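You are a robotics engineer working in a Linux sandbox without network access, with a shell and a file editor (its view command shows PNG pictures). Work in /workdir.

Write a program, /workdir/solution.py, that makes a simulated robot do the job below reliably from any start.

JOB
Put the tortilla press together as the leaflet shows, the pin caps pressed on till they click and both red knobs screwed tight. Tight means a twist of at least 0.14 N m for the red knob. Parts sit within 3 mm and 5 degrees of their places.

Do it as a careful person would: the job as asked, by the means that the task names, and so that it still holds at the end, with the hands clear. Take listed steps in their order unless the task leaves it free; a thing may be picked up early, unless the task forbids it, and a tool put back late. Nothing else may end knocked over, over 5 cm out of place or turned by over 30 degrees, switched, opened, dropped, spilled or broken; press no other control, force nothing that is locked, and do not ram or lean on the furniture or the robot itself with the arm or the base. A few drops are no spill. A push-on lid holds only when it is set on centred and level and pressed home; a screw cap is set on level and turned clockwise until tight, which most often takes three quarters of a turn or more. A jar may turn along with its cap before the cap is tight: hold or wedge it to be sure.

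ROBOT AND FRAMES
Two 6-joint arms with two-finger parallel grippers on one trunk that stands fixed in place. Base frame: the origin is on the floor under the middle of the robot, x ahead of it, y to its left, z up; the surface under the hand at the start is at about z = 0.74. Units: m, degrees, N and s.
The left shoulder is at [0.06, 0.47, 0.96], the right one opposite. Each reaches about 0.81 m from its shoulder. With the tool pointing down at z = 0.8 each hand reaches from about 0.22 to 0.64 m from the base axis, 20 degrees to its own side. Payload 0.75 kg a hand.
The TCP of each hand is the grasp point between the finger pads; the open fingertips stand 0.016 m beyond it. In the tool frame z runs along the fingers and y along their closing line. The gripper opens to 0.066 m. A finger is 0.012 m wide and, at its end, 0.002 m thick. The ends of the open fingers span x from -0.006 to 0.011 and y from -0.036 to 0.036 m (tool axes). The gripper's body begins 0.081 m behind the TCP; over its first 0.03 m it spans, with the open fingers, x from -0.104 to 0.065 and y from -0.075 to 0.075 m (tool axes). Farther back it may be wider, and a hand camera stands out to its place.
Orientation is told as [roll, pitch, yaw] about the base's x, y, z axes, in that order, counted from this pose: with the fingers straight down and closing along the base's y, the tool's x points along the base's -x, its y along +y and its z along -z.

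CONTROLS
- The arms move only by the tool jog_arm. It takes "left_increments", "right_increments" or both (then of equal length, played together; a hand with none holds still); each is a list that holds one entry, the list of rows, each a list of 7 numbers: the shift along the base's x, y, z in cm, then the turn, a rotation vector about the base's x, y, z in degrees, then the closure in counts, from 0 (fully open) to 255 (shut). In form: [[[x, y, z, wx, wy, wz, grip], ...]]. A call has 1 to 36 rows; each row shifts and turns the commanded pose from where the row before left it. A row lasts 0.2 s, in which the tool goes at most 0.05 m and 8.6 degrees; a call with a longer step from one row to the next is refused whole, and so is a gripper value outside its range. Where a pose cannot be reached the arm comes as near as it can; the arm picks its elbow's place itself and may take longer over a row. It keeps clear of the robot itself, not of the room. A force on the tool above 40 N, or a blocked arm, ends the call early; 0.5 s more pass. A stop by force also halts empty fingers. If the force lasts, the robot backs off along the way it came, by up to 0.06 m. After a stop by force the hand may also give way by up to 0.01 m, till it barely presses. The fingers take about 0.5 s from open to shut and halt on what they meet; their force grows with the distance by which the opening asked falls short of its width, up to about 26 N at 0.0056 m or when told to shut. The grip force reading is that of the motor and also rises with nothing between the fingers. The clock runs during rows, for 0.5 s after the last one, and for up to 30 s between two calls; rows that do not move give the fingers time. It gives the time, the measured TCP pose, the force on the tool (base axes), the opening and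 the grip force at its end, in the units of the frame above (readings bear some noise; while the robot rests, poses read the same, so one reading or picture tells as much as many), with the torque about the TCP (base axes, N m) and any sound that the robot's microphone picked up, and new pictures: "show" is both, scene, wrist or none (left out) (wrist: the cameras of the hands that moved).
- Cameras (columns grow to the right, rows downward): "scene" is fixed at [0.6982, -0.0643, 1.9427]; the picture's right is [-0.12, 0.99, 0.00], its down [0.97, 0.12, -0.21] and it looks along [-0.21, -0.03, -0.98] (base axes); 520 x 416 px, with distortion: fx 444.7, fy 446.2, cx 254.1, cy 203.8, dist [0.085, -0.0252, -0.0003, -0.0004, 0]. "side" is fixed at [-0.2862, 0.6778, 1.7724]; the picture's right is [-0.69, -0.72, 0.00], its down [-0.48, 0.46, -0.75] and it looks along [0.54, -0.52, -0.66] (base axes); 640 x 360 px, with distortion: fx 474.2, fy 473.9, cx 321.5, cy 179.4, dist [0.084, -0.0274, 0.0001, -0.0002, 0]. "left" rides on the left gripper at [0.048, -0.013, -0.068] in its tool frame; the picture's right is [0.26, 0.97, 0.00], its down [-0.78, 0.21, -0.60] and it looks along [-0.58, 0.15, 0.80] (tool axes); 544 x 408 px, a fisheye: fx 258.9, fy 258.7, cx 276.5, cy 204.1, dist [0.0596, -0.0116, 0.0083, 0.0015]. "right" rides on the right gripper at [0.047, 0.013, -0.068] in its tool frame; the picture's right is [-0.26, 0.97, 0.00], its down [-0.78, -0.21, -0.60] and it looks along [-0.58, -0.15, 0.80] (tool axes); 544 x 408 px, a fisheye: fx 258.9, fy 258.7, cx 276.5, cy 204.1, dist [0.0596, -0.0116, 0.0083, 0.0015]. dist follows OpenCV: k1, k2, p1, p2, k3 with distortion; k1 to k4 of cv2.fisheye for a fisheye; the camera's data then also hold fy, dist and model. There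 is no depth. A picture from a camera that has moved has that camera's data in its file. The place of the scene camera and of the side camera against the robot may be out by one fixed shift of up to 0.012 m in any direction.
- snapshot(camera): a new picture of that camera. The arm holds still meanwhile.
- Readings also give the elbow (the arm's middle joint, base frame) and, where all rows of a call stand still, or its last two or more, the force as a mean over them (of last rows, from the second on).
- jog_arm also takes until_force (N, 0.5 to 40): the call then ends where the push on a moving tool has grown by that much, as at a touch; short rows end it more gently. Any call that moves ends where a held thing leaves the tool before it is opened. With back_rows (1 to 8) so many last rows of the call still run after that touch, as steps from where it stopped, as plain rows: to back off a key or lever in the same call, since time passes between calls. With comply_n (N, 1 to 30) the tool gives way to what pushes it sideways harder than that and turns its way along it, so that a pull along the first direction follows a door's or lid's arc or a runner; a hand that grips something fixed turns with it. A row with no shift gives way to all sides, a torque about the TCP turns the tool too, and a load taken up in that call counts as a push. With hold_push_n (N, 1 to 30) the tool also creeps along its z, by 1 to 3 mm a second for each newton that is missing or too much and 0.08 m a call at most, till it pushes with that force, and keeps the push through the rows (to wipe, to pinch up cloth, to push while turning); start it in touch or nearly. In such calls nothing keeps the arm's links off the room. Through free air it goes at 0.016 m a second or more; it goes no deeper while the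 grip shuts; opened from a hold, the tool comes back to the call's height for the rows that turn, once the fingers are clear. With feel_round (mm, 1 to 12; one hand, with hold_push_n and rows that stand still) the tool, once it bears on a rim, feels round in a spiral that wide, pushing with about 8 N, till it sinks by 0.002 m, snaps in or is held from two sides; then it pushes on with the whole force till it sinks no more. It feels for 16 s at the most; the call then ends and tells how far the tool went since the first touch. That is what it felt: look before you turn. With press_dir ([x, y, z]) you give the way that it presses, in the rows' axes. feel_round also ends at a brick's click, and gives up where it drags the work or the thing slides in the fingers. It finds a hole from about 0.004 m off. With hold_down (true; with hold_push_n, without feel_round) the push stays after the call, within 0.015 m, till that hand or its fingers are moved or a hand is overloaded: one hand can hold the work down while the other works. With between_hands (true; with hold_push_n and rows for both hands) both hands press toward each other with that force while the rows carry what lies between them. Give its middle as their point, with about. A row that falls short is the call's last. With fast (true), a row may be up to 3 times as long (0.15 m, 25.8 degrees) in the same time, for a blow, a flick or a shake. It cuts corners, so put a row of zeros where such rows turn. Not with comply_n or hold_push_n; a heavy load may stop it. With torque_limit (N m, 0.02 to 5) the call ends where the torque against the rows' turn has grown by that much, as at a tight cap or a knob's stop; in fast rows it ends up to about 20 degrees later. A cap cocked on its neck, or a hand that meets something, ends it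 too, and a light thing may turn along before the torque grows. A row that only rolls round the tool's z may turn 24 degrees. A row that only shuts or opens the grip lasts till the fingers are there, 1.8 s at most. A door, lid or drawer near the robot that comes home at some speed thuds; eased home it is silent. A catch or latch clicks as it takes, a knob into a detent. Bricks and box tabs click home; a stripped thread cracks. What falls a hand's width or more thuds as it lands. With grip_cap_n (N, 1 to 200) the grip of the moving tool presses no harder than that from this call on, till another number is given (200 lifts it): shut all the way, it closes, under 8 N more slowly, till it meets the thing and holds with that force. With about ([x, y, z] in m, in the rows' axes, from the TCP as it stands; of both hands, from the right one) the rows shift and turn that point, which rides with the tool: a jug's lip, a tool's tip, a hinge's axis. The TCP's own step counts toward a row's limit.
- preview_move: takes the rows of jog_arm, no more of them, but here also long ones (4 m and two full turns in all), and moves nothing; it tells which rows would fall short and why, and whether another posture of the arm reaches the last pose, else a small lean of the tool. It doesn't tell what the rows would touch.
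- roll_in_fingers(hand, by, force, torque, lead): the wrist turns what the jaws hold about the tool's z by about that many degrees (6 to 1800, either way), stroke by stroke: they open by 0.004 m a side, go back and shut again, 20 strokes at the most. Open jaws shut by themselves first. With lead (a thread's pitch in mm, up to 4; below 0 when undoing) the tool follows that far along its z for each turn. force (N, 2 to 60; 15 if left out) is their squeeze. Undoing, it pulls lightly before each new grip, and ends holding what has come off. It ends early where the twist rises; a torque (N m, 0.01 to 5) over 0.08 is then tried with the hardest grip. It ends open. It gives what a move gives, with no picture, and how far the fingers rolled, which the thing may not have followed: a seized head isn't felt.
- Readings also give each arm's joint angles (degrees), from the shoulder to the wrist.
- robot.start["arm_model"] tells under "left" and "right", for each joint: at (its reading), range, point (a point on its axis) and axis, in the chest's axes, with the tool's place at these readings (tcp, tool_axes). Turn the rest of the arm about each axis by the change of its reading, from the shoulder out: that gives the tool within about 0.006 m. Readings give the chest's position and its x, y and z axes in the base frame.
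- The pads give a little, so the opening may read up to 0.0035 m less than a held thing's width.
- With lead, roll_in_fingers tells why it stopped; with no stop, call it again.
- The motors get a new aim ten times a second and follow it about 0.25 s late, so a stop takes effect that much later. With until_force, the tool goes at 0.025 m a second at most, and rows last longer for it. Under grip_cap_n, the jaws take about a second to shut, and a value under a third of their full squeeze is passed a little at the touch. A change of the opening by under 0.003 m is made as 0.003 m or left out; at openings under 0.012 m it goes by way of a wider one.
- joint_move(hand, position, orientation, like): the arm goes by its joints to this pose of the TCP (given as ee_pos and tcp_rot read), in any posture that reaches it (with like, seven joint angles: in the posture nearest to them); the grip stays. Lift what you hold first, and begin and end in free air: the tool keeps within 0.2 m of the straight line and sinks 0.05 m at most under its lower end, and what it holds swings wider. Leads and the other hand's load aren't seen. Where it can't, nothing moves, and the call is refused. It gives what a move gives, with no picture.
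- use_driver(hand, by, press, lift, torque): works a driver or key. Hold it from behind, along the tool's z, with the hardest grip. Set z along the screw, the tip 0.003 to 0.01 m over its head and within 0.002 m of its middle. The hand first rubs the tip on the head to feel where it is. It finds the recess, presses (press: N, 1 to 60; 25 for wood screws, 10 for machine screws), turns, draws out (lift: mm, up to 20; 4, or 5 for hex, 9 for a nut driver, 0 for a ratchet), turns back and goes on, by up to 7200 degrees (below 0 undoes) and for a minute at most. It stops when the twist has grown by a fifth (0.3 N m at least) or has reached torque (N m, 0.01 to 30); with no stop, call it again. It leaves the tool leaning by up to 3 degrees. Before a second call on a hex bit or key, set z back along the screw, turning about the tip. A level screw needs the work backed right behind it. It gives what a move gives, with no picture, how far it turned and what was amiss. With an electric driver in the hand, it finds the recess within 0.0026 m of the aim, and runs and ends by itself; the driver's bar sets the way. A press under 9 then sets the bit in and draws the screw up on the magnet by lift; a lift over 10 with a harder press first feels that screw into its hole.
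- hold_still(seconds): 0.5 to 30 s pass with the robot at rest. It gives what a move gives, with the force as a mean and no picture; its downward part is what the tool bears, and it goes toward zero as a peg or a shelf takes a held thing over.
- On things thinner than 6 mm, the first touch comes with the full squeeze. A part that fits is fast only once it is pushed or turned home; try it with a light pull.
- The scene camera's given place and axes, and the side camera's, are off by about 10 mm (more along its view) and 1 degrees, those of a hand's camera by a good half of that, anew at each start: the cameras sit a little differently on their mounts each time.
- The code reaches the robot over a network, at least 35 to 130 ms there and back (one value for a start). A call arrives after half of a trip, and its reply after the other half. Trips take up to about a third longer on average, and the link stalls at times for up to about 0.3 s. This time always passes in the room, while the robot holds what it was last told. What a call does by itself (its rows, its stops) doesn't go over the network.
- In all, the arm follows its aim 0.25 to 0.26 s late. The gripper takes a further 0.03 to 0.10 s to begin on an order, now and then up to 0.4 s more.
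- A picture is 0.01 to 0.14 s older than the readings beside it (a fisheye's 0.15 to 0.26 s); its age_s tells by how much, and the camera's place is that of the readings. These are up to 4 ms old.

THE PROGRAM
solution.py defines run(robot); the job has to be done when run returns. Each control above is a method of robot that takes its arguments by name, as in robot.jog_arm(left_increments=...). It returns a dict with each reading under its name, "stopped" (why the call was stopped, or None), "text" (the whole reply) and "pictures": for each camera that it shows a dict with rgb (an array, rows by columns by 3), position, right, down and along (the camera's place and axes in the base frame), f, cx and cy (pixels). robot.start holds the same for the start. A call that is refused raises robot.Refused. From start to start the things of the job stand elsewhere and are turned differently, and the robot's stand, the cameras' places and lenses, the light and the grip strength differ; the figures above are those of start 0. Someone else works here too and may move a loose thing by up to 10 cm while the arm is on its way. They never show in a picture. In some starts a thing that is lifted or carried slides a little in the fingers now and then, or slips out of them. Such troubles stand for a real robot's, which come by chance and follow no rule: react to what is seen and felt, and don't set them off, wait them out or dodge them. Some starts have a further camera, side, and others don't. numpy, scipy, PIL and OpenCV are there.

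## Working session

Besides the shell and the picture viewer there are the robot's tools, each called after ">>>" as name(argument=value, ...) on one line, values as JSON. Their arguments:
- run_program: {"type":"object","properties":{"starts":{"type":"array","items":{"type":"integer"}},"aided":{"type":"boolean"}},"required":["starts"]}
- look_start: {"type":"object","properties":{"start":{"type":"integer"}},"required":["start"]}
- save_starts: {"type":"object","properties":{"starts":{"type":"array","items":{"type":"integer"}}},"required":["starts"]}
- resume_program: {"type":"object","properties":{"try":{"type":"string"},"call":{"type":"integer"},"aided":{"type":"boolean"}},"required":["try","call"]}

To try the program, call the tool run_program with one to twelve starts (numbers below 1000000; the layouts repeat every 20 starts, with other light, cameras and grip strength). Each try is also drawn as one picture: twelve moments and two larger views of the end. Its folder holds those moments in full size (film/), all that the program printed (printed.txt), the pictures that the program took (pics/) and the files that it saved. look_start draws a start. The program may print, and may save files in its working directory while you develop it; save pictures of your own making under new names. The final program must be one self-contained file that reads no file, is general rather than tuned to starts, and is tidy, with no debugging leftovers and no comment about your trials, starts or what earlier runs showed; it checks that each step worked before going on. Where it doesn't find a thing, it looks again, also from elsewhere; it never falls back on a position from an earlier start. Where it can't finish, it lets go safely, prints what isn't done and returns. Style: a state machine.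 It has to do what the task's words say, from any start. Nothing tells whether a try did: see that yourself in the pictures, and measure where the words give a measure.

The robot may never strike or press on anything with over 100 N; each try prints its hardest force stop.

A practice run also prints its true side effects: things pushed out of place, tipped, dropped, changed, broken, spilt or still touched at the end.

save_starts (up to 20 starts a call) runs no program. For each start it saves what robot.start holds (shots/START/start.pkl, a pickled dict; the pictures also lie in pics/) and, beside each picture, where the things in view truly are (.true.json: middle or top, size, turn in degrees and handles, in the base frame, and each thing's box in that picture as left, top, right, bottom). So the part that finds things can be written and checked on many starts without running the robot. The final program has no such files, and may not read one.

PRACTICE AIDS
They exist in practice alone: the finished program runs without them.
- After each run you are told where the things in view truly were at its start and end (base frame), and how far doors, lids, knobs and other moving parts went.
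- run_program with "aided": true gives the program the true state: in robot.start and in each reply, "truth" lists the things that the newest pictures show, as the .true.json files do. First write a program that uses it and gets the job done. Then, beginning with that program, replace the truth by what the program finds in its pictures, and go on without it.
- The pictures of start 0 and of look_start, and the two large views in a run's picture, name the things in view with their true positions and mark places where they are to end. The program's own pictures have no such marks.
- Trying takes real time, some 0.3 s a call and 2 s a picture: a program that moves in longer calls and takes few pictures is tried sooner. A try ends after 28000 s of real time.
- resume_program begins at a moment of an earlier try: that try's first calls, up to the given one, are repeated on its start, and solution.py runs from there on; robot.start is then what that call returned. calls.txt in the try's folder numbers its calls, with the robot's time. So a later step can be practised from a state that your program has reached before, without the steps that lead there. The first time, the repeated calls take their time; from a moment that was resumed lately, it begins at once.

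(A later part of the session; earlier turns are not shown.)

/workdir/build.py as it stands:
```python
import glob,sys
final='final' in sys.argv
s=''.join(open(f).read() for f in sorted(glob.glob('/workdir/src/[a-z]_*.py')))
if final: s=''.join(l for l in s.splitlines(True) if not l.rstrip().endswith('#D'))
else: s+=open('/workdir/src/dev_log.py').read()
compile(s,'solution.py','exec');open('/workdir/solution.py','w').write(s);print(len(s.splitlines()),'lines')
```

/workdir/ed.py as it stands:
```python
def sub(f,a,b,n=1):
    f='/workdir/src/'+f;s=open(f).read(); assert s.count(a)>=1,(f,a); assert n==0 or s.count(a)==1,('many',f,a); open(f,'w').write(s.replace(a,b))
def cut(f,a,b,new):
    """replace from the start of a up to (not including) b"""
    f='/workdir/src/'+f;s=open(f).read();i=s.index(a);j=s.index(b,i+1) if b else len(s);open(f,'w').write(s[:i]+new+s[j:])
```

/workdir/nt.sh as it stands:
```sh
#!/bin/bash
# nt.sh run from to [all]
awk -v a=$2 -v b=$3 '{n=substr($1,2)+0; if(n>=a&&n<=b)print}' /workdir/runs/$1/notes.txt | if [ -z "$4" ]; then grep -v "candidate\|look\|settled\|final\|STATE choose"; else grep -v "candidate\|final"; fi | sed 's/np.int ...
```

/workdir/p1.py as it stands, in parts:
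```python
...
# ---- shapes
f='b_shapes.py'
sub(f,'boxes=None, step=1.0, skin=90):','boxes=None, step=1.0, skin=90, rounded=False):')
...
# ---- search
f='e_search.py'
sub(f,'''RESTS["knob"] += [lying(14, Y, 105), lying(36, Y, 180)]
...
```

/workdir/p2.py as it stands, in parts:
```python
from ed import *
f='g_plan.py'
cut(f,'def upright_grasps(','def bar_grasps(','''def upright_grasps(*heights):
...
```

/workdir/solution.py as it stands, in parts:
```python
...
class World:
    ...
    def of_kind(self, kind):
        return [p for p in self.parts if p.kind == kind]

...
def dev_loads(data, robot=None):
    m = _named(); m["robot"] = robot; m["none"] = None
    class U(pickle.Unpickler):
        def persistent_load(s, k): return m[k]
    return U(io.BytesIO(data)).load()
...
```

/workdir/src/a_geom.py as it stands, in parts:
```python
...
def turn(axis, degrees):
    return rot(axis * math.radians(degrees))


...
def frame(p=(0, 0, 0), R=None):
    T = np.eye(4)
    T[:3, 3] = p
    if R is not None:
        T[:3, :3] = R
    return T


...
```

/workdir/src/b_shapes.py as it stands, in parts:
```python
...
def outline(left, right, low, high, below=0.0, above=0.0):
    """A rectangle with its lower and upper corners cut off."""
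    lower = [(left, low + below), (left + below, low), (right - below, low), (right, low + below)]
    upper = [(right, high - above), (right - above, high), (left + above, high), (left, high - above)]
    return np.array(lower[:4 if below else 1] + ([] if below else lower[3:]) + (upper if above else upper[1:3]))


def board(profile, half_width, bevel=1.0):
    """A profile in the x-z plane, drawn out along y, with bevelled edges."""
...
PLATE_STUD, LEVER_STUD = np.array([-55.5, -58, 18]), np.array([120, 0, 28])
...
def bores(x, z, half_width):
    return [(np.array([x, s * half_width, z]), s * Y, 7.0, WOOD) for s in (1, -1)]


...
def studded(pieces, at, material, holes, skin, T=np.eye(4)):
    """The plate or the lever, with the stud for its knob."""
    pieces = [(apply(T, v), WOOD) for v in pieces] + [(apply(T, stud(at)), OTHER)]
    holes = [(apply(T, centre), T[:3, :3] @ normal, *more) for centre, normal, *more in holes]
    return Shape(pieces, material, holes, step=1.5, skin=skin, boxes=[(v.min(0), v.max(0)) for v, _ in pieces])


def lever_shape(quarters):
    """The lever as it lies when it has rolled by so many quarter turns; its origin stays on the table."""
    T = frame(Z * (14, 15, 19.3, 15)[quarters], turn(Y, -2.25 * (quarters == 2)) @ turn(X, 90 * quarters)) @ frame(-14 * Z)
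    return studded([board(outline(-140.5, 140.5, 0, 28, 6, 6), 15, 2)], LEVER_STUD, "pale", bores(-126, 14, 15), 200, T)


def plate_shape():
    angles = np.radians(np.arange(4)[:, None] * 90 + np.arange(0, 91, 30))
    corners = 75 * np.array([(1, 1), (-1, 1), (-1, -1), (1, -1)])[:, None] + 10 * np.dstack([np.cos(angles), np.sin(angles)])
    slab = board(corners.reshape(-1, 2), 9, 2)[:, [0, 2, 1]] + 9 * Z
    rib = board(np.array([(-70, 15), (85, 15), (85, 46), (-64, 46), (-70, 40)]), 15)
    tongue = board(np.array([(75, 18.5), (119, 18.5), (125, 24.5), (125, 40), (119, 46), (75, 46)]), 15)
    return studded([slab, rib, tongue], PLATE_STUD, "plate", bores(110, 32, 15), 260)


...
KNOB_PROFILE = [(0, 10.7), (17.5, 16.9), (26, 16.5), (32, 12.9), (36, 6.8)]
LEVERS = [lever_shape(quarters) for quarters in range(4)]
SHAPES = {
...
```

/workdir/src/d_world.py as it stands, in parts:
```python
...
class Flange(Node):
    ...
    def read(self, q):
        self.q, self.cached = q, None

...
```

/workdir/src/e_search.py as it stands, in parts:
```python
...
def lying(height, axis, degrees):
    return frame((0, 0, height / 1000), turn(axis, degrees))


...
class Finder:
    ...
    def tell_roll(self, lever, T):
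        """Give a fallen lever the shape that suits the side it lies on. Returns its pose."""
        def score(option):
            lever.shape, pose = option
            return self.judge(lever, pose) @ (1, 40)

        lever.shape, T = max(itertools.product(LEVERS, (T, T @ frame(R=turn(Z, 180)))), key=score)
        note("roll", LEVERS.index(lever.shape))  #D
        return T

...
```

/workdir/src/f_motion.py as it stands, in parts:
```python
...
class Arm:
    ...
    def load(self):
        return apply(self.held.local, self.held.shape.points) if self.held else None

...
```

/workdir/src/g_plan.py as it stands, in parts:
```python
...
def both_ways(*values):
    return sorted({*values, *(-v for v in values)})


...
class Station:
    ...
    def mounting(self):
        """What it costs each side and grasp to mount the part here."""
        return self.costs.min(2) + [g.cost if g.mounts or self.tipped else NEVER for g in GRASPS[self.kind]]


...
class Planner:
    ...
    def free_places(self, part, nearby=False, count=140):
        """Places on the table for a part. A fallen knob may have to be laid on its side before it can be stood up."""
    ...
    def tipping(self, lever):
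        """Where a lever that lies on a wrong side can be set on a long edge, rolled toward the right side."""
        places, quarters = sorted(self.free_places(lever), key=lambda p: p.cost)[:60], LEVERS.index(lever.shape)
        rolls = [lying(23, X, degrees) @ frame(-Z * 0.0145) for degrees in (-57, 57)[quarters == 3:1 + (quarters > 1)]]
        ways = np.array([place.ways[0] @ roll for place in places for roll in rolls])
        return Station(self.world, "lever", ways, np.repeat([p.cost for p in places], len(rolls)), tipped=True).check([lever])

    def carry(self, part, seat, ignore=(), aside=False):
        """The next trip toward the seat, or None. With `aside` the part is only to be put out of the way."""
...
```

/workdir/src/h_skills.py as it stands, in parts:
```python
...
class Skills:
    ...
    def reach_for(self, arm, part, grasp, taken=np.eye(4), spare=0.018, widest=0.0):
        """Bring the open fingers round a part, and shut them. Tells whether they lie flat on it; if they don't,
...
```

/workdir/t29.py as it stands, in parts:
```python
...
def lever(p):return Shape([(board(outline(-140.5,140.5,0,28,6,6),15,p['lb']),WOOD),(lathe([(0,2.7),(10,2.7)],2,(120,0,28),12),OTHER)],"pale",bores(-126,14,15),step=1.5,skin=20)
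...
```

```bash
cd /workdir && cat src/h_skills.py
```

```text
# ---------------------------------------------------------------- looking, taking and putting

SURVEY = ((0.34, 0.16, 0.95, -45, 10), (0.48, 0.21, 0.95, -90, 20), (0.33, 0.13, 0.97, 20, 0),
          (0.45, 0.30, 0.98, 0, 22), (0.30, 0.38, 0.95, -15, -12), (0.42, 0.36, 0.96, -55, 5))


def swung(T, a, b, centre):
    """T turned about `centre` the shortest way that takes the direction a to b."""
    axis = np.cross(a, b)
    return turned(T, unit(axis), math.degrees(math.atan2(norm(axis), a @ b)), centre)


class Skills:
    """What the hands can do with loose parts."""

    def __init__(self, robot):
        self.rig = Rig(robot)
        self.world, self.arms = self.rig.world, self.rig.arms
        self.planner, self.base = Planner(self.world), self.world.of_kind("base")[0]

    def other(self, arm):
        return self.arms[SIDES[arm.side == "left"]]

    def park(self):
        """Bring both hands home; one that is hemmed in, or was held up last, waits for the other."""
        turns = sorted(self.arms.values(), key=lambda arm: arm in self.rig.stuck)
        for arm in turns * 2:
            if arm.error(arm.home) > 0.03:
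                arm.try_travel(arm.home, FULL_OPENING)
        for arm in turns:
            arm.park()

    def look(self, *cameras):
        """Take pictures and follow all parts in them. Returns the parts that were seen, and what they sit on."""
        seen, world = set(), self.world

        def turn_in_line(part):
            return part.parent in world.hands.values(), part.kind in ("plate", "lever") and part.parent is not None

        for picture in self.rig.shoot(*cameras):
            before = dev_before(world)  #D
            fits = world.observe(picture, sorted(world.parts[1:], key=turn_in_line))
            seen |= {p for part, edges in fits.items() if edges.taken for p in (part, part.parent)}
            dev_overlay(world, picture, fits, before)  #D
        return seen

    def sweep(self, jitter=0.0):
        """Pictures of the whole table from both hands."""
        pictures = []
        for place in SURVEY:
            x, y, z, yaw, lean = place + self.world.rng.uniform(-1, 1, 5) * (0.02, 0.01, 0, 25, 4) * jitter
            goals = {arm: frame((x, y * arm.sign, z), tool_axes(yaw * arm.sign, lean)) for arm in self.arms.values()}
            self.rig.play({arm: arm.rows(arm.between(arm.posture(), arm.solve(T))) for arm, T in goals.items()})
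            pictures += self.rig.shoot(*SIDES)
        return pictures

    def watch(self, targets, toward=None, arms=None, distance=0.17, extra=()):
        """Bring a free hand's camera to where it sees these points. Returns the arm, or None."""
        for _ in range(3):
            options = [(*self.planner.viewpoint(arm, targets, toward, distance, extra), arm) for arm in arms or self.arms.values()]
            cost, T, arm = min(options, key=lambda option: option[0])
            note("watch", arm.side, "%.1f" % cost)  #D
            if cost < NEVER and arm.try_travel(T):
                return arm
        return None

    def sight(self, arm, part):
        """Look at a part with this hand's camera, to be sure where it is."""
        for _ in range(2):
            if part in self.look(arm.side):
                return
            if part.doubt >= 2:
                break
        part.doubt, part.known = max(part.doubt, 2), part.parent is not None or part is self.base
        raise Trouble(f"the {part.kind} isn't where it was")

    def reach_for(self, arm, part, grasp, taken=np.eye(4), spare=0.018, widest=0.0):
        """Bring the open fingers round a part, and shut them. Tells whether they lie flat on it; if they don't,
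        they may still stand as far apart as `widest`."""
        direction = part.pose()[:3, 0]

        def target():
            if part.pose()[:3, 0] @ direction < 0:
                raise Trouble(f"the {part.kind} lies the other way round")
            return part.pose() @ taken @ grasp.tool

        arm.travel(backed(target(), 0.055), grasp.width + spare)
        self.sight(arm, part)
        arm.line(backed(target(), 0.022))
        self.sight(arm, part)
        arm.settle(backed(target(), 0.022), 0.002)
        arm.line(target(), 0.008)
        arm.settle(target(), 0.0012, tries=2)
        arm.grip(0.0)
        note("gripped", part.kind, "%.1f" % (arm.width() * 1000), "force", self.rig.reply[arm.side + "_gripper_force"])  #D
        square = -0.0055 < arm.width() - grasp.width < 0.003
        if not square and not 0.015 < arm.width() < widest:
            self.let_go(arm, grasp.width + spare)
            self.world.loosen(part, TABLE_PLAY)
            raise Trouble(f"the {part.kind} wasn't gripped squarely")
        return square

    def grab(self, arm, part, grasp, taken):
        """Take hold of a part; from now on it is followed in the hand's frame."""
        askew = min(angle(taken, alike) for alike in ALIKE[part.kind]) > 5
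        square = self.reach_for(arm, part, grasp, taken, *(0.028, 0.039) if askew else ())
        local = inv(arm.pose()) @ part.pose()
        if square:
            local = local @ taken
            local = swung(local, local[:3, :3] @ grasp.tool[:3, 1], Y, apply(local, grasp.point))
        local = shifted(local, -Y * apply(local, grasp.point)[1])
        cover = self.in_fingers(part, local, (3 if askew else 1.2, 0.6, 1.0), (0.8, 1.5, 1.2))
        spin_about_upright = np.r_[0, 0, 0, local[:3, 2]] * math.radians(8 * askew)
        self.world.put(part, arm.node, local, cover + np.outer(spin_about_upright, spin_about_upright),
                       self.in_fingers(part, local, (3, 0.2, 3), (1, 6, 1)))
        arm.held, arm.grasp, arm.least_width = part, grasp, min(arm.width() - 0.006, 0.016)

    def pick_up(self, arm, part, grasp, taken):
        self.grab(arm, part, grasp, taken)
        arm.unsettle(part.shape.bound[3] * 4)
        start = arm.pose()
        arm.line(lifted(start, 0.03))
        self.check_hold(arm)
        if arm.pose()[2, 3] < start[2, 3] + 0.012:
            self.planner.most_moment -= 0.7 * (part.kind == "plate")
            arm.restart(arm.aim)
            raise Trouble(f"the {arm.side} hand can't lift the {part.kind} there")

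    @staticmethod
    def in_fingers(part, local, mm, degrees):
        cover = about(CONTACT, local[:3, 3], sigmas(mm, degrees))
        if part.kind in ("knob", "pin"):
            axis = np.r_[0, 0, 0, local[:3, 2 if part.kind == "knob" else 0]]
            keep = np.eye(6) - np.outer(axis, axis)
            cover = keep @ cover @ keep
        return cover

    def check_hold(self, arm):
        if arm.width() < arm.least_width:
            raise Trouble(f"the {arm.held.kind} slipped out of the {arm.side} hand")

    def bring(self, arm, T):
        """Carry the held part to the pose T. It may slide in the fingers on the way."""
        arm.travel(T @ inv(arm.held.local))
        self.check_hold(arm)
        self.world.loosen(arm.held, self.in_fingers(arm.held, arm.held.local, (0.6, 0.1, 0.6), (0.2, 1.2, 0.2)))

    def align(self, arm, goal, cameras, needed, tolerance, point=np.zeros(3), slack=np.zeros(3), tries=4):
        """Look and correct until a point of the held part is where the pose goal() puts it. The `needed` parts have
        to be seen."""
        part, missing = arm.held, set(needed)
        for attempt in range(tries):
            missing -= self.look(*cameras)
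            if any(p.doubt >= 2 for p in missing):
                break
            T, spot = goal() @ inv(part.local), apply(part.local, point)
            error = arm.error(T, spot, slack)
            note("align", part.kind, attempt, "%.1f" % (error * 1000), twist_to(arm.pose(), T) * np.r_[[1000] * 3, [57.3] * 3], [p.kind for p in missing])  #D
            if error > tolerance:
                arm.line(T)
                arm.settle(T, tolerance, spot, slack)
            if error < 3 * tolerance and not missing:
                return
        if missing:
            raise Trouble("can't make out the " + " and the ".join(p.kind for p in missing))

    def let_go(self, arm, opening, force=np.zeros(3)):
        arm.relax(force)
        arm.grip(min(opening, FULL_OPENING))
        arm.line(backed(arm.pose(), 0.05), strict=False)

    def release(self, arm, parent, local, sigma, play=TABLE_PLAY, force=np.zeros(3)):
        """Open the hand, leaving the held part at this pose in the parent's frame."""
        part = arm.held
        arm.unsettle(part.shape.bound[3] * 4)
        self.world.put(part, parent, local, sigma, play)
        arm.held = None
        self.let_go(arm, max(arm.grasp.width, arm.width()) + 0.016, force)
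        return part

    def put_down(self, arm, way):
        """Put the held part on the table; it stays turned as it lies in the fingers."""
        self.bring(arm, way[-1] @ arm.grasp.tool @ arm.held.local)

        def place():
            T = way[0] @ arm.grasp.tool @ arm.held.local
            return turned(way[0], Z, heading(T[:3, 0]) - heading(way[0][:3, 0]), way[0][:3, 3])

        self.align(arm, lambda: lifted(place(), 0.012), [arm.side], [], 0.003, tries=2)
        self.stand(arm, place())

    def stand(self, arm, place):
        """Lower the held part onto the table and let go of it."""
        arm.line(lifted(place, -0.001) @ inv(arm.held.local), 0.005, free=False)
        if arm.held.pose()[2, 3] > place[2, 3] + 0.003:
            arm.push(place @ inv(arm.held.local), -Z * 2)
        if arm.held.pose()[2, 3] > place[2, 3] + 0.006:
            arm.line(lifted(arm.pose(), 0.03), free=False)
            raise Trouble(f"the {arm.held.kind} doesn't get down to the table")
        T = shifted(place, (arm.held.pose() - place)[:3, 3] * (1, 1, 0))
        self.sight(arm, self.release(arm, None, T, sigmas((2, 2, 0.2), (0.1, 0.1, 3))))

    def tip_over(self, arm, way):
        """Set the held lever on a long edge, rolled so far that it falls on its next side as the hand draws off."""
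        lever = arm.held
        self.bring(arm, way[-1])
        self.align(arm, lambda: lifted(way[0], 0.006), [arm.side], [], 0.002, tries=2)
        arm.push(lifted(way[0], -0.005) @ inv(lever.local), -Z * 2)
        arm.held, lever.known, lever.parent = None, False, None
        arm.relax()
        arm.grip(arm.width() + 0.006)
        arm.line(shifted(arm.pose(), unit(arm.pose()[:3, 2] * (-1, -1, -0.5)) * 0.035), 0.005, free=False, strict=False)
        arm.line(lifted(arm.pose(), 0.06), strict=False)

    def slide(self, drag):
        """Drag a heavy or distant part over the table."""
        arm, part, grasp, poses, force = self.arms[drag.side], drag.part, drag.grasp, drag.poses, DRAG_FORCES[drag.part.kind]
        self.reach_for(arm, part, grasp, spare=0.010, widest=grasp.width)
        hold = inv(part.pose()) @ arm.pose()
        offset = twist_to(poses[0], part.pose()) * (1, 1, 0, 0, 0, 1)
        stops = [arm.solve(nudged(T, offset * u) @ hold) for T, u in zip(poses, np.linspace(1, 0, len(poses)))]
        count = math.ceil(max(np.sum(norm(np.diff(poses[:, :3, 3], axis=0), axis=1)) / 0.008, angle(poses[0], poses[-1]) / 2.5)) + 4
        path = np.array([np.interp(eased(count), np.linspace(0, 1, len(stops)), q) for q in np.transpose(stops)]).T
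        pulls = unit(np.gradient(arm.chain.pose(path)[:, :3, 3], axis=0)) * force * ramp(np.arange(count), -1, 3)[:, None]
        try:
            self.rig.play({arm: [row for q, pull in zip(path, pulls) for row in arm.rows([q], pull)]}, free=False)
        finally:
            T = arm.pose() @ inv(hold)
            self.world.put(part, None, flat(T[0, 3], T[1, 3], heading(T[:3, 0])),
                           about(T[:3, :3] @ grasp.point, 0, sigmas((5, 5, 0.2), (0.05, 0.05, 8))))
        self.let_go(arm, grasp.width + 0.010)
        self.sight(arm, part)
```

```bash
cd /workdir && cat src/j_job.py
```

```text
# ---------------------------------------------------------------- the job

WORK_X, WORK_Y = 0.38, 0.0
ELBOW_ROOM = Shape([(block((-185, -125, 0), (185, 125, 200)), OTHER)])
MOST_ATTEMPTS, MOST_SETBACKS = 18, 40


def leaflet_steps(world):
    """The seats in the leaflet's order. In the base's frame the short uprights are at +x and the front is at -y."""
    (base,), (plate,), (lever,) = (world.of_kind(kind) for kind in ("base", "plate", "lever"))
    short, tall = ([Seat(f"{kind} upright", kind, base, (x, y, 0), lead=(0, 0, 15)) for y in (-SLOT_Y, SLOT_Y)]
                   for kind, x in (("short", SLOT_X), ("tall", -SLOT_X)))
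    steps, knobs = short + tall, []
    for part, uprights, place, hole, stud in ((plate, short, (0, 0, 32), (110, 0, 32), PLATE_STUD),
                                              (lever, tall, (16, 0, 78), (-126, 0, 14), LEVER_STUD)):
        bar = Seat(part.kind, part.kind, base, place, lead=hole, needs=uprights)
        x, z = uprights[0].local[0, 3] * 1000, place[2] + hole[2]
        pin = Seat(f"{part.kind}'s pin", "pin", base, (x, -42.5, z), 90, (93, 0, 0), ["left"], [bar, *uprights])
        steps += [bar, pin, Seat(f"{part.kind}'s cap", "cap", base, (x, 47, z), 90, (-9, 0, 0), ["right"], [pin])]
        knobs.append(Seat(f"{part.kind}'s knob", "knob", part, stud, needs=[bar]))
    return steps + knobs


class Job(Fitter):
    """The state machine. Each state is a method that returns the next state."""

    def __init__(self, robot):
        super().__init__(robot)
        self.seats = leaflet_steps(self.world)
        self.work, self.base_ready = flat(WORK_X, WORK_Y, 180), False
        self.seat = self.move = self.arm = None
        self.furthest = self.attempts = self.setbacks = self.final_checks = 0

    def run(self, state="survey"):
        while state != "end":
            dev_checkpoint(self, state)  #D
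            try:
                state = getattr(self, state)()
            except Exception as trouble:
                print(f"Setback: {trouble}.")
                dev_trouble()  #D
                self.setbacks, self.attempts = self.setbacks + 1, self.attempts + 1
                self.planner.whim = 2.0
                exhausted = self.setbacks > MOST_SETBACKS or self.attempts > MOST_ATTEMPTS + 3
                state = "end" if state == "give_up" else "give_up" if exhausted else "recover"
        undone = [seat.name for seat in self.seats if not seat.done]
        print("Not done: " + ", ".join(undone) + "." if undone else "The press is put together.")

    def survey(self):
        """Calibrate the arms and cameras on the base, and find all parts."""
        world, leaflet = self.world, self.world.parts[0]
        self.rig.unfold()
        pictures = self.rig.shoot("scene")
        world.doubt_calibration()
        for part in world.parts:
            part.known &= part.parent is not None or part is self.base and self.base_ready
        finder = Finder(world, pictures)
        for part, area in ((self.base, (0.2, 0.75, -0.35, 0.3)), (leaflet, TABLE_AREA)):
            T = part.pose() if part.known else finder.candidate(part.kind, area)[0]
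            if T is not None:
                world.put(part, None, T, sigmas((20, 20, 0.3), (0.1, 0.1, 4)))
        finder = Finder(world, pictures + self.sweep(min(self.setbacks, 1)))
        if not self.base.known:
            finder.find(["base"])
        finder.calibrate(self.base)
        leaflet.known = False
        finder.renew()
        finder.find_all(fallen=self.setbacks > 0)
        return "take_stock"

    def take_stock(self):
        """With the hands out of the way, see whether everything is still there, and choose what to do next."""
        self.park()
        if not self.rig.in_step:
            self.rig.unfold()
        self.look("scene")
        self.forget_missing()
        progress = self.base_ready + sum(seat.done for seat in self.seats)
        if progress > self.furthest:
            self.furthest, self.attempts, self.planner.whim = progress, 0, 0.2
        self.attempts += 1
        self.seat = seat = next((seat for seat in self.seats if not seat.done), None)
        if self.attempts > MOST_ATTEMPTS:
            return "give_up"
        if self.attempts == MOST_ATTEMPTS * 2 // 3:
            return "survey"
        if seat is None:
            return "check"
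        if not all(part.known for part in self.world.parts if part.kind in ("base", seat.kind)) or self.vanished:
            return "search"
        if not self.base_ready:
            return "place_base"
        if seat.part:
            return "regrip"
        if not all(joined.inspected for joined in seat.needs if joined.kind in ("short", "tall", "plate", "lever")):
            return "inspect"
        return "plan"

    def forget_missing(self):
        """Parts that the pictures keep speaking against count as lost."""
        fast = [seat.part for seat in self.seats if seat.fast]
        self.vanished = [p for p in self.world.parts if p.known and p not in fast and p.doubt >= (6 if p.parent else 2)]
        for part in self.vanished:
            part.known, part.parent = False, None
            for seat in self.seats:
                if seat.part is part:
                    seat.part, seat.done = None, False
        if not self.base.known and not any(seat.part for seat in self.seats):
            self.base_ready = False

    def search(self):
        note("missing", [p.kind for p in self.world.parts if not p.known])  #D
        before = self.base.pose()
        Finder(self.world, self.rig.shoot("scene") + self.sweep(1.0)).find_all(fallen=True)
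        if self.base.pose()[:3, 0] @ before[:3, 0] < 0:
            self.base.local = self.base.local @ frame(R=turn(Z, 180))
        for seat, part in itertools.product(self.seats, self.planner.loose_parts()):
            if part.kind == seat.kind == "cap" and part.parent is None and norm(seat.offset(part)) < 0.01:
                part.local = frame(part.pose()[:3, 3], seat.pose()[:3, :3])
            if part.parent is None and self.base_ready and not seat.part and seat.holds(part):
                seat.part = part
                self.world.put(part, seat.host, self.seated_pose(seat, part), seat.play, seat.play)
        return "take_stock"

    def place_base(self):
        """Bring the base to where both hands reach all round it, one end toward the robot."""
        if self.base.pose()[0, 0] > 0:
            self.base.local = self.base.local @ frame(R=turn(Z, 180))
        T = self.base.pose()
        note("base at", T[:2, 3], heading(T[:3, 0]))  #D
        if abs(T[0, 3] - WORK_X) < 0.015 and abs(T[1, 3] - WORK_Y) < 0.025 and abs(wrap(heading(T[:3, 0]), 180)) < 8:
            self.work, self.planner.reserved, self.base_ready = T, [(ELBOW_ROOM, T)], True
            return "plan"
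        goals = [(flat(WORK_X + x, WORK_Y + y, yaw), 60 * abs(y)) for x in (-0.005, 0.005) for y in (-0.015, 0, 0.015) for yaw in (0, 180)]
        halfway = [(nudged(T, twist_to(T, goal) * 0.55), fee) for goal, fee in goals if angle(T, goal) < 100]
        drag = self.planner.drag(self.base, goals) or self.planner.drag(self.base, halfway)
        if not drag:
            raise Trouble("there is no way to bring the base within reach of both hands")
        return self.start_drag(drag)

    def start_drag(self, drag):
        note("drag %.1f" % drag.cost, drag.part.kind, drag.side, drag.grasp.point, drag.poses[-1][:2, 3], [p.kind for p in drag.blockers])  #D
        self.planner.reserved = [(ELBOW_ROOM, self.work)] + [(drag.part.shape, T) for T in drag.poses]
        self.move = drag
        return self.set_aside(drag.blockers) if drag.blockers else "drag"

    def station_for(self, part):
        """Where a part has to go in the end."""
        seat = next(s for s in self.seats if s.kind == part.kind and s.part is None)
        host = self.work if seat.host is self.base else self.work @ seat.needs[0].local
        return seat.station(self.world, host)

    def set_aside(self, parts, depth=0):
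        return self.start_moving([(part, self.station_for(part), self.seat) for part in parts], True, depth)

    def start_moving(self, options, aside=False, depth=0):
        """Of these (part, station, seat), choose how one part gets nearer to its station, or just out of the way:
        by a carry, else by a drag, else by first moving what is next to it."""
        carries = [(self.planner.carry(part, station, aside=aside), seat) for part, station, seat in options]
        if any(carry for carry, _ in carries):
            self.move, self.seat = min((c for c in carries if c[0]), key=lambda c: c[0].cost)
            return "take"
        for part, station, _ in options * (depth < 2):
            drag = self.planner.haul(part, station) if part.kind in DRAG_GRASPS else None
            if drag and not (drag.blockers and aside):
                return self.start_drag(drag)
            near = [p for p in self.planner.loose_parts() if p is not part and self.planner.gap(p, part.pose()[None], part.shape) < 0.05]
            culprits = [p for p in near if self.planner.carry(part, station, [p], aside)]
            if culprits or near and self.planner.carry(part, station, near, aside):
                return self.set_aside(culprits or near, depth + 1)
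        part = options[self.attempts % len(options)][0]
        self.world.loosen(part, part.play)
        arm = self.watch([apply(part.pose(), part.shape.bound[:3])], Z)
        self.look(arm.side if arm else "scene")
        raise Trouble(f"no hand can get the {part.kind}")

    def plan(self):
        """Choose the next move toward filling the next seat, or its twin."""
        loose, options = self.planner.loose_parts(), []
        self.planner.reserved = [(ELBOW_ROOM, self.base.pose())]
        for part in loose:
            if part.kind == self.seat.kind and part.shape in LEVERS[1:]:
                return self.start_moving([(part, self.planner.tipping(part), self.seat)])
        for seat in [seat for seat in self.seats if seat.part is None and seat.name == self.seat.name]:
            way = np.array([seat.pose(out) for out in np.linspace(0, seat.depth + 0.02, 4)])
            blockers = [p for p in loose if self.planner.gap(p, way, SHAPES[seat.kind]) < 0.02]
            own = [(part, seat.station(self.world).check([part]), seat) for part in loose if part.kind == seat.kind]
            if all(station.mounting().min() >= NEVER for _, station, _ in own):
                near = sorted(loose, key=lambda p: norm((p.pose() - way[-1])[:2, 3]))[:4]
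                blockers += [p for k, p in enumerate(near) if seat.station(self.world).check(near[:k + 1]).mounting().min() < NEVER][:1]
            if blockers:
                return self.set_aside(blockers)
            options += own
        return self.start_moving(options)

    def drag(self):
        self.slide(self.move)
        return "take_stock"

    def take(self):
        carry, self.arm = self.move, self.arms[self.move.side]
        if carry.part.kind == "cap" and carry.part.certainty < 0.3:
            return "peer"
        self.pick_up(self.arm, carry.part, carry.grasp, carry.taken)
        if not carry.mounts:
            self.put_down(self.arm, carry.way)
        elif carry.part.shape in LEVERS[1:]:
            self.tip_over(self.arm, carry.way)
        else:
            self.bring(self.arm, carry.way[-1])
            return "fit"
        return "take_stock"

    def peer(self):
        """Only a cap's end faces tell which is the open one: look at them."""
        cap = self.move.part
        for side in (1, -1, 1):
            arm = self.watch([cap.pose()[:3, 3]], cap.pose()[:3, 0] * side + Z * 0.6, distance=0.13)
            self.look(arm.side if arm else "scene")
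            note("peer", cap.certainty)  #D
            if cap.certainty >= 0.3:
                break
        cap.certainty = max(cap.certainty, 0.3)
        return "take_stock"

    def regrip(self):
        """Take hold again of a part that isn't quite home."""
        side, grasp, taken = self.planner.hold(self.seat.part, self.seat.sides)
        self.arm = self.arms[side]
        self.grab(self.arm, self.seat.part, grasp, taken)
        return "fit"

    def fit(self):
        fit = {"short": self.fit_upright, "tall": self.fit_upright, "plate": self.fit_bar, "lever": self.fit_bar,
               "pin": self.fit_pin, "cap": self.fit_cap, "knob": self.fit_knob}[self.seat.kind]
        self.seat.done = fit(self.arm, self.seat)
        self.seat.inspected = self.seat.done and self.seat.kind in ("plate", "lever")
        return "take_stock"

    def examine(self, seats, target):
        """Look closely at mounted parts with both hands' cameras."""
        for seat in seats:
            self.world.loosen(seat.part, seat.play * 0.6)
        arms = [arm for arm in self.arms.values() if self.watch([target], Z * 1.2 + Y * arm.sign, [arm])]
        for _ in range(2):
            self.look(*[arm.side for arm in arms] or ["scene"])
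        for seat in seats:  #D
            note("examined", seat.name, dev_pose(seat, seat.part))  #D

    def inspect(self):
        """Nothing holds the parts in their seats before they are pinned: see that they haven't shifted."""
        seats = [seat for seat in self.seat.needs if not seat.inspected]
        self.examine(seats, np.mean([apply(seat.pose(), seat.lead) for seat in seats], 0) + Z * 0.02)
        for seat in seats:
            seat.done = seat.inspected = seat.astray(seat.lead) < (0.002 if seat.needs else 0.0017)
        return "take_stock"

    def check(self):
        """Measure the finished press. A hinged group that has shifted is put right by its knob."""
        self.final_checks += 1
        for knob in self.seats[-2:]:
            bar = knob.needs[0]
            group = [bar, *bar.needs] + [seat for seat in self.seats if seat.name.startswith(bar.name + "'s")]
            self.examine(group, apply(bar.pose(), bar.lead * 0.8))
            self.park()
            worst = max(knob.host_risen(), *(seat.astray(seat.part.shape.bound[:3]) for seat in (bar, *bar.needs)))
            knob.done = worst < (0.002 if self.final_checks < 3 else 0.003)
        return "take_stock" if self.final_checks < 4 and not all(seat.done for seat in self.seats) else "end"

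    def recover(self):
        """Free the hands: what they hold stays in its seat if it is far enough in, and is put down if not."""
        for arm in self.arms.values():
            part = arm.held
            if part and arm.width() < arm.least_width:
                arm.held, part.known, part.parent = None, False, None
            elif part:
                self.free_hand(arm, next((seat for seat in self.seats if seat.part is part), self.seat))
                continue
            if Obstacles(self.world, arm.side).of_arm(arm.posture()[None], arm.width())[0] < 0.02:
                self.let_go(arm, arm.width() + 0.012)
        for seat in self.seats:
            if seat.part and seat.part.parent is not seat.host:
                seat.part, seat.done = None, False
        return "take_stock"

    def free_hand(self, arm, seat):
        part = arm.held
        T = part.pose()
        if seat.holds(part) or part.kind == "pin" and seat.part is part and seat.out(part) < seat.stays:
            return self.leave(arm, seat)
        if part.kind == "plate" and T[2, 3] < TABLE + 0.015:
            return self.stand(arm, flat(T[0, 3], T[1, 3], heading(T[:3, 0])))
        if seat.kind == part.kind and seat.out(part) < seat.depth and seat.aside(part) < 0.01:
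            if not self.draw_out(arm, seat):
                return self.leave(arm, seat)
        if seat.part is part:
            seat.part, seat.done = None, False
        if not self.other(arm).held:
            self.other(arm).park()
        return self.put_down(arm, self.planner.way_down(arm))

    def give_up(self):
        """Let go of whatever is still held, as low as it can be brought, and draw the hands back."""
        for arm in self.arms.values():
            if arm.held:
                drop = apply(arm.held.pose(), arm.held.shape.points)[:, 2].min() - TABLE
                below = Obstacles(self.world, arm.side, other_arm=False)
                steps = np.array([arm.solve(lifted(arm.pose(), -d)) for d in np.linspace(0, drop, 30)])
                clear = np.cumprod(below.of_arm(steps, arm.width(), arm.load()) > 0.001).astype(bool)
                arm.follow(steps[clear] if clear.any() else steps[:1])
                arm.held.known, arm.held = False, None
                self.let_go(arm, FULL_OPENING)
        self.park()
        return "end"


def run(robot):
    return dev_run(robot)  #D
    Job(robot).run()
```

```bash
cd /workdir && export OMP_NUM_THREADS=1 && cat ed.py && cat t50.py && python3 - <<'E'
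exec(open('ed.py').read())
cut('b_shapes.py','def lever_shape(quarters):','def plate_shape():','''def lever_shape(roll, height):
    """The lever as it lies when it has rolled about its length, its middle at this height over its origin."""
    T = frame(Z * height, turn(Y, -2.25 * (roll == 180)) @ turn(X, roll)) @ frame(-14 * Z)
    shape = studded([board(outline(-140.5, 140.5, 0, 28, 6, 6), 15, 2)], LEVER_STUD, "pale", bores(-126, 14, 15), 200, T)
    shape.roll, shape.height = roll, height / 1000
    return shape


''')
sub('b_shapes.py','LEVERS = [lever_shape(quarters) for quarters in range(4)]','LEVERS = [lever_shape(*rest) for rest in ((0, 14), (90, 15), (135, 19.1), (180, 19.3), (225, 19.1), (270, 15))]')
sub('g_plan.py','''        places, quarters = sorted(self.free_places(lever), key=lambda p: p.cost)[:60], LEVERS.index(lever.shape)
        rolls = [lying(23, X, degrees) @ frame(-Z * 0.0145) for degrees in (-57, 57)[quarters == 3:1 + (quarters > 1)]]
''','''        places, shape = sorted(self.free_places(lever), key=lambda p: p.cost)[:60], lever.shape
        rolls = [lying(23, X, degrees) @ frame(-Z * shape.height) for degrees in (-57, 57) if degrees * (shape.roll - 180) >= 0]
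''')
sub('h_skills.py','''        square = self.reach_for(arm, part, grasp, taken, *(0.028, 0.039) if askew else ())''','''        square = self.reach_for(arm, part, grasp, taken, *(0.028, 0.04) if askew or part.shape in LEVERS[1:] else ())''')
sub('e_search.py','LEVERS.index(lever.shape))  #D','lever.shape.roll)  #D')
E
python3 build.py; grep -n "LEVERS" src/*.py
```

```text
def sub(f,a,b,n=1):
    f='/workdir/src/'+f;s=open(f).read(); assert s.count(a)>=1,(f,a); assert n==0 or s.count(a)==1,('many',f,a); open(f,'w').write(s.replace(a,b))
def cut(f,a,b,new):
    """replace from the start of a up to (not including) b"""
    f='/workdir/src/'+f;s=open(f).read();i=s.index(a);j=s.index(b,i+1) if b else len(s);open(f,'w').write(s[:i]+new+s[j:])
__name__='x';exec(open('/workdir/dry.py').read())
class D2(Dry):
    def survey(s):
        r=super().survey();L=s.world.of_kind('lever')[0];L.shape=LEVERS[s.q]
        if s.far:L.local=flat(0.70,0.29,77)
        return r
    def tip_over(s,arm,way):
        L=arm.held;super().tip_over(arm,way);a=way[0][:3,2]@np.cross(Z,way[0][:3,0])
        L.shape=LEVERS[(LEVERS.index(L.shape)+(1 if a<0 else -1))%4];s.world.put(L,None,flat(*way[0][:2,3],heading(way[0][:3,0])),sigmas(1,1));s.trace.append('(TIP->%d at %.2f %.2f)'%(LEVERS.index(L.shape),*way[0][:2,3]))
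for n,q,far in ((11,2,1),(3,1,0),(5,3,0),(12,2,0)):
    t=time.time();R=Mock(n);J=D2(R);J.n=n;J.q=q;J.far=far;J.trace=[];J.run();print(n,' '.join(x for x in J.trace if x[:1]=='(' or x in ('peer','recov')),time.time()-t)
2944 lines
src/b_shapes.py:195:LEVERS = [lever_shape(*rest) for rest in ((0, 14), (90, 15), (135, 19.1), (180, 19.3), (225, 19.1), (270, 15))]
src/b_shapes.py:200:    "lever": LEVERS[0],
src/e_search.py:178:        lever.shape, T = max(itertools.product(LEVERS, (T, T @ frame(R=turn(Z, 180)))), key=score)
src/h_skills.py:106:        square = self.reach_for(arm, part, grasp, taken, *(0.028, 0.04) if askew or part.shape in LEVERS[1:] else ())
src/j_job.py:182:            if part.kind == self.seat.kind and part.shape in LEVERS[1:]:
src/j_job.py:207:        elif carry.part.shape in LEVERS[1:]:
```

```bash
cd /workdir && cat src/dev_log.py; ls runs/028_start51 | head; ls runs/028_start51/ck | head -30; cat resume.txt
```

```text
# ---- development only
import pickle, time, os, io, zlib, traceback, json
np.set_printoptions(precision=3, suppress=True, linewidth=220)
MARKS = __import__("collections").deque(maxlen=500)
DEV = {"t": 0.0, "n": 0, "pic": 0, "notes": None}
def note(*a):
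    if DEV["notes"] is None:
        DEV["notes"] = open("notes.txt", "a")
    print("[%d %.0f]" % (DEV["n"], DEV["t"]), *a, file=DEV["notes"], flush=True)
class Logged:
    def __init__(s, robot):
        s._r = robot; s.start = robot.start; s.Refused = robot.Refused; s.f = open("log.pkl", "wb"); s._put("start", {}, robot.start)
    def _put(s, name, k, d):
        e = {a: b for a, b in d.items() if a != "pictures"}
        DEV["t"] = d.get("time", DEV["t"])
        job = DEV.get("job")
        extra = {a.side: (a.aim, a.meant) for a in job.arms.values()} if job else None
        pickle.dump((name, k, e, extra, DEV["n"]), s.f); s.f.flush()
        if d.get("stopped"): note("STOPPED", d["stopped"])
        odd = [l for l in d.get("text", "").split("\n") if not l.startswith(("time:", "left", "right", "chest", "hardest", "stops so far"))]
        if odd and name != "snapshot" and name != "start": note("TEXT", odd)
    def __getattr__(s, name):
        def f(**k):
            d = getattr(s._r, name)(**k); DEV["n"] += 1; s._put(name, k, d); return d
        return f
def _named():
    G = globals(); m = {}
    for k, v in G.items():
        if isinstance(v, (type, Shape)) and getattr(v, "__module__", None) == G.get("__name__"): m["g:" + k] = v
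    for k, v in SHAPES.items(): m["s:" + k] = v
    return m
def dev_dumps(o):
    ids = {id(v): k for k, v in _named().items()}; b = io.BytesIO()
    class P(pickle.Pickler):
        def persistent_id(s, x):
            if isinstance(x, Logged): return "robot"
            if isinstance(x, Picture): return "none"
            return ids.get(id(x))
    P(b).dump(o); return b.getvalue()
def dev_loads(data, robot=None):
    m = _named(); m["robot"] = robot; m["none"] = None
    class U(pickle.Unpickler):
        def persistent_load(s, k): return m[k]
    return U(io.BytesIO(data)).load()
def dev_checkpoint(job, state):
    os.makedirs("ck", exist_ok=True); note("== STATE", state)
    open("ck/%04d.pkl" % DEV["n"], "wb").write(dev_dumps((job, state, DEV["t"], DEV["n"], DEV["pic"])))
def dev_trouble():
    note("TROUBLE", traceback.format_exc().strip().split("\n")[-1], [f.name for f in traceback.extract_tb(__import__("sys").exc_info()[2])])
def dev_before(world):
    return dev_dumps(world)
def dev_draw(pic, fits, sc=1.5):
    im = cv2.resize((255 * (pic.raw[:, :, ::-1] / 255.) ** 0.7).astype(np.uint8), None, fx=sc, fy=sc, interpolation=cv2.INTER_CUBIC)
    for p, e in fits.items():
        uv = pic.project(apply(e.pose, e.points))
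        for u, g, s in zip(uv, e.good, e.strong):
            c = ((0, 255, 0) if s else (255, 255, 0)) if g > 0.3 else ((0, 0, 255) if s else (255, 0, 255))
            cv2.circle(im, (int((u[0] + .5) * sc), int((u[1] + .5) * sc)), 1 if sc > 1.2 else 0, c, -1)
        c = uv.mean(0); cv2.putText(im, "%s %.2f s%.1f" % (p.kind, e.quality, e.surprise), (int(c[0] * sc) - 30, max(12, int(uv[:, 1].min() * sc) - 4)), 0, 0.4, (255, 255, 255) if e.taken else (0, 0, 255), 1)
    return im
def dev_overlay(world, pic, fits, before):
    os.makedirs("ov", exist_ok=True); DEV["pic"] += 1
    name = "ov/%04d_%s" % (DEV["n"], pic.camera)
    meta = dict(f=pic.focal[0], fy=pic.focal[1], cx=pic.centre[0], cy=pic.centre[1], dist=pic.dist, model="fisheye" if pic.fisheye else "x", rgb=cv2.imencode(".png", pic.raw, [cv2.IMWRITE_PNG_COMPRESSION, 1])[1])
    pickle.dump((zlib.compress(before, 1), pic.camera, meta), open(name + ".pkl", "wb"))
    note("look", pic.camera, " ".join("%s%s:%.2f/%.0f/%.1f" % ("" if e.taken else "!", p.kind, e.quality, e.support, e.surprise) for p, e in fits.items() if e.support >= 10 and (pic.camera != "scene" or not e.taken)))
def dev_run(robot):
    robot = Logged(robot); state = "survey"
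    if robot.start["time"] > 0:
        cands = [dev_loads(open("/workdir/runs/%s/ck/%04d.pkl" % (l.split()[0], int(l.split()[1])), "rb").read(), robot) for l in open("/workdir/resume.txt") if l.strip()]
        job, state, t, DEV["n"], DEV["pic"] = min(cands, key=lambda c: abs(c[2] - robot.start["time"]))
        note("resumed", t, robot.start["time"])
        old = job.world.state; job.world.set_state(job.world.read_state(robot.start))
        note("drift", [np.degrees(old[s][0] - job.world.state[s][0]) for s in SIDES])
    else:
        job = Job(robot)
    DEV["job"] = job
    try:
        if robot.start["time"] > 0 and os.path.exists("/workdir/resume.py"):
            env = dict(globals(), job=job, state=state, robot_time=robot.start["time"]); exec(open("/workdir/resume.py").read(), env); state = env["state"]
        job.run(state)
    except Exception:
        note(traceback.format_exc()); print(traceback.format_exc()[-700:])
    note("final", [(p.kind, p.pose()[:3, 3].round(4).tolist()) for p in job.world.parts if p.known])
def dev_pose(seat, part):
    R = seat.host.pose()[:3, :3]
    t = twist_to(seat.home(part), part.pose()).reshape(2, 3) @ R * [[1000], [57.3]]
    return "at %s rot %s lead %s" % (t[0].round(1), t[1].round(1), (seat.offset(part, seat.lead) * 1000).round(1))
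calls.txt
ck
film
film.png
log.pkl
notes.txt
ov
pics
printed.txt
solution.py
0451.pkl
0455.pkl
0468.pkl
0471.pkl
0485.pkl
0487.pkl
0500.pkl
0503.pkl
0506.pkl
0508.pkl
0521.pkl
0524.pkl
0526.pkl
0528.pkl
0533.pkl
0535.pkl
0548.pkl
0551.pkl
0554.pkl
0556.pkl
0569.pkl
0572.pkl
027_start51 451
```

```bash
cd /workdir && export OMP_NUM_THREADS=1 && python3 - <<'E'
exec(open('ed.py').read())
sub('dev_log.py','''    return m
def dev_dumps''','''    for k, v in enumerate(LEVERS[1:]): m["l:%d" % k] = v
    return m
def dev_dumps''')
E
python3 build.py; head -3 runs/028_start51/calls.txt; wc -l runs/028_start51/calls.txt; grep -n " 81[0-9]\.\| 80[0-9]\." runs/028_start51/calls.txt | head -20; echo "028_start51 487" > resume.txt; python3 - <<'E'
import pickle
f=open('/workdir/runs/028_start51/log.pkl','rb')
try:
    while True:
        n,k,e,x,i=pickle.load(f)
        if 483<=i<=488: print(i,n,e['time'])
except EOFError: pass
E
```

```text
2945 lines
1 2.4 s joint_move
2 3.9 s joint_move
3 4.0 s snapshot
572 runs/028_start51/calls.txt
480:480 802.5 s jog_arm
481:481 803.8 s jog_arm
482:482 805.2 s jog_arm
483:483 807.2 s jog_arm
484:484 808.0 s jog_arm
485:485 809.1 s jog_arm
486:486 813.4 s jog_arm
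487:487 813.5 s snapshot
488:488 813.7 s snapshot
489:489 816.8 s jog_arm
490:490 817.6 s jog_arm
483 jog_arm 807.2
484 jog_arm 808.0
485 jog_arm 809.1
486 jog_arm 813.4Traceback (most recent call last):
  File "<stdin>", line 6, in <module>
KeyError: 'time'
```

>>> resume_program(try="028_start51", call=487)

```text
start 51: the program ran to its end; ended at 945 s after 54 calls; force stops 0; side effects: none; picture: runs/029_start51/film.png
truly, at the start (base frame, m): press base middle [0.475, -0.109, 0.756], turned 2.0 degrees; short upright middle [0.373, -0.506, 0.781], turned -86.0 degrees; tall upright middle [0.483, 0.083, 0.795], turned 31.0 degrees; short upright middle [0.437, -0.373, 0.781], turned -1.0 degrees; tall upright middle [0.64, 0.019, 0.795], turned 32.0 degrees; pressing plate middle [0.607, -0.43, 0.763], turned -82.0 degrees; press lever middle [0.612, 0.305, 0.759], turned 78.0 degrees; hinge pin middle [0.368, 0.202, 0.761], turned -81.0 degrees; hinge pin middle [0.377, 0.146, 0.761], turned -81.0 degrees; red knob middle [0.517, -0.258, 0.758], turned -22.0 degrees; red knob middle [0.461, 0.241, 0.758], turned -95.0 degrees; pin cap middle [0.309, -0.285, 0.751], turned -126.0 degrees; pin cap middle [0.335, -0.423, 0.751], turned -65.0 degrees; pin rest middle [0.375, 0.174, 0.751], turned -81.0 degrees
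truly, at the end (base frame, m): press base middle [0.37, 0.0, 0.756], turned -1.0 degrees; short upright middle [0.261, 0.029, 0.781], turned -2.0 degrees; tall upright middle [0.481, 0.024, 0.795], turned 177.0 degrees; short upright middle [0.26, -0.024, 0.781], turned 178.0 degrees; tall upright middle [0.48, -0.028, 0.795], turned -1.0 degrees; pressing plate middle [0.352, 0.0, 0.795], turned 178.0 degrees; press lever middle [0.57, 0.301, 0.756], turned 101.0 degrees; hinge pin middle [0.261, 0.005, 0.804], turned 178.0 degrees; hinge pin middle [0.377, 0.146, 0.761], turned -81.0 degrees; red knob middle [0.517, -0.258, 0.758], turned -22.0 degrees; red knob middle [0.461, 0.241, 0.758], turned -95.0 degrees; pin cap middle [0.26, -0.042, 0.804], turned 178.0 degrees; pin cap middle [0.335, -0.423, 0.751], turned -65.0 degrees; pin rest middle [0.375, 0.174, 0.751], turned -81.0 degrees
Setback: no hand can get the lever.
Setback: no hand can get the lever.
Setback: no hand can get the lever.
Setback: no hand can get the lever.
Setback: no hand can get the lever.
Not done: lever, lever's pin, lever's cap, plate's knob, lever's knob.
```

```bash
cd /workdir && W=200 ./nt.sh 029_start51 480 600 | head -40
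```

```text
[487 814] resumed 813.4 813.5
[487 814] drift [([0.034, 0.02 , 0.012, -0.001, -0.021, -0.033]), ([0.031, -0.004, -0.024, 0.021, 0.009, 0.012])]
[487 814] == STATE search
[487 814] missing ['lever']
[500 840] roll 225
[500 840] == STATE take_stock
[503 850] == STATE plan
[503 850] carry lever cost 1002.0 direct 1002.0 ((0), (4)) []
[503 850] watch left 14.4
[505 857] TROUBLE <run_path>.Trouble: no hand can get the lever ['run', 'plan', 'start_moving']
[505 857] == STATE recover
[505 857] == STATE take_stock
[507 862] == STATE plan
[507 862] carry lever cost 1007.5 direct 1007.5 ((0), (14)) []
[507 862] watch left 14.1
[509 868] TROUBLE <run_path>.Trouble: no hand can get the lever ['run', 'plan', 'start_moving']
[509 868] == STATE recover
[509 868] == STATE take_stock
[511 872] == STATE survey
[526 899] calibrate scene [37]
[526 899] calibrate left [170, 166, 181, 178, 177, 173]
[526 899] calibrate right [202, 200, 205, 198, 197, 200]
[526 899] roll 225
[526 899] == STATE take_stock
[529 914] == STATE plan
[529 914] carry lever cost 1007.3 direct 1007.3 ((0), (14)) []
[529 914] watch left 14.1
[531 921] TROUBLE <run_path>.Trouble: no hand can get the lever ['run', 'plan', 'start_moving']
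[531 921] == STATE recover
[531 921] == STATE take_stock
[533 926] == STATE plan
[533 926] carry lever cost 1007.3 direct 1007.3 ((0), (4)) []
[533 926] watch left 14.2
[535 931] TROUBLE <run_path>.Trouble: no hand can get the lever ['run', 'plan', 'start_moving']
[535 931] == STATE recover
[535 931] == STATE take_stock
[537 935] == STATE plan
[537 935] carry lever cost 1003.1 direct 1003.1 ((0), (3)) []
[537 935] watch left 14.3
[539 941] TROUBLE <run_path>.Trouble: no hand can get the lever ['run', 'plan', 'start_moving']
```

```bash
cd /workdir && export OMP_NUM_THREADS=1 && python3 - <<'E'
exec(open('ed.py').read())
sub('g_plan.py','''        rolls = [lying(23, X, degrees) @ frame(-Z * shape.height) for degrees in (-57, 57) if degrees * (shape.roll - 180) >= 0]
''','''        rolls = [lying(23, X, degrees) @ frame(-Z * shape.height) for degrees in both_ways(35 if shape.roll % 90 else 57)
                 if degrees * (shape.roll - 180) >= 0]
''')
E
python3 build.py; cat t24.py | head -20; cat > t51.py <<'E'
__name__='x';exec(open('/workdir/solution.py').read())
import pickle
def ck(run,n): return dev_loads(open('/workdir/runs/%s/ck/%04d.pkl'%(run,n),'rb').read())
job=ck('029_start51',503)[0]
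L=job.world.of_kind('lever')[0];print(L.shape.roll,L.shape in LEVERS)
st=job.planner.tipping(L);print(st.mounting().min(1))
c=job.planner.carry(L,st);print(c and (c.cost,c.side,c.grasp.point))
E
python3 t51.py; rm -f notes.txt
```

```text
2946 lines
exec(open('/workdir/dev.py').read())
def ck(run,n):
    global J
    F=sorted(glob.glob('/workdir/runs/%s/ck/*.pkl'%run));f=[f for f in F if int(os.path.basename(f)[:4])<=n][-1]
    J,st,*_=dev_loads(open(f,'rb').read())
    for p in J.world.parts:p.shape=SHAPES[p.kind]
    return J
def who(side,q,op,load=None,skip=()):
    W=J.world;o={p.kind+str(i):round(Obstacles(W,side,other_arm=False,only=p).of_arm(q,op,load,False).min()*1000,1) for i,p in enumerate(W.parts) if p.known and p not in skip}
    o['all']=round(Obstacles(W,side,skip,False).of_arm(q,op,load).min()*1000,1);return {k:float(v) for k,v in o.items() if v<30}
def show():
    for p in J.world.parts:
        if p.known:T=p.pose();print(p.kind,(T[:3,3]*1000).round(),'yaw %.0f'%heading(T[:3,0]),'z',T[:3,2].round(2),'parent',getattr(p.parent,'kind',p.parent))
225 True
[10.286 10.232]
(np.float64(10.928934044194087), 'left', array([0.001, 0.   , 0.022]))
```

```bash
cd /workdir && echo "029_start51 503" > resume.txt; sed -n 500,504p runs/029_start51/calls.txt
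```

```text
500 840.1 s jog_arm
501 846.8 s jog_arm
502 850.4 s jog_arm
503 850.5 s snapshot
504 856.3 s jog_arm
```

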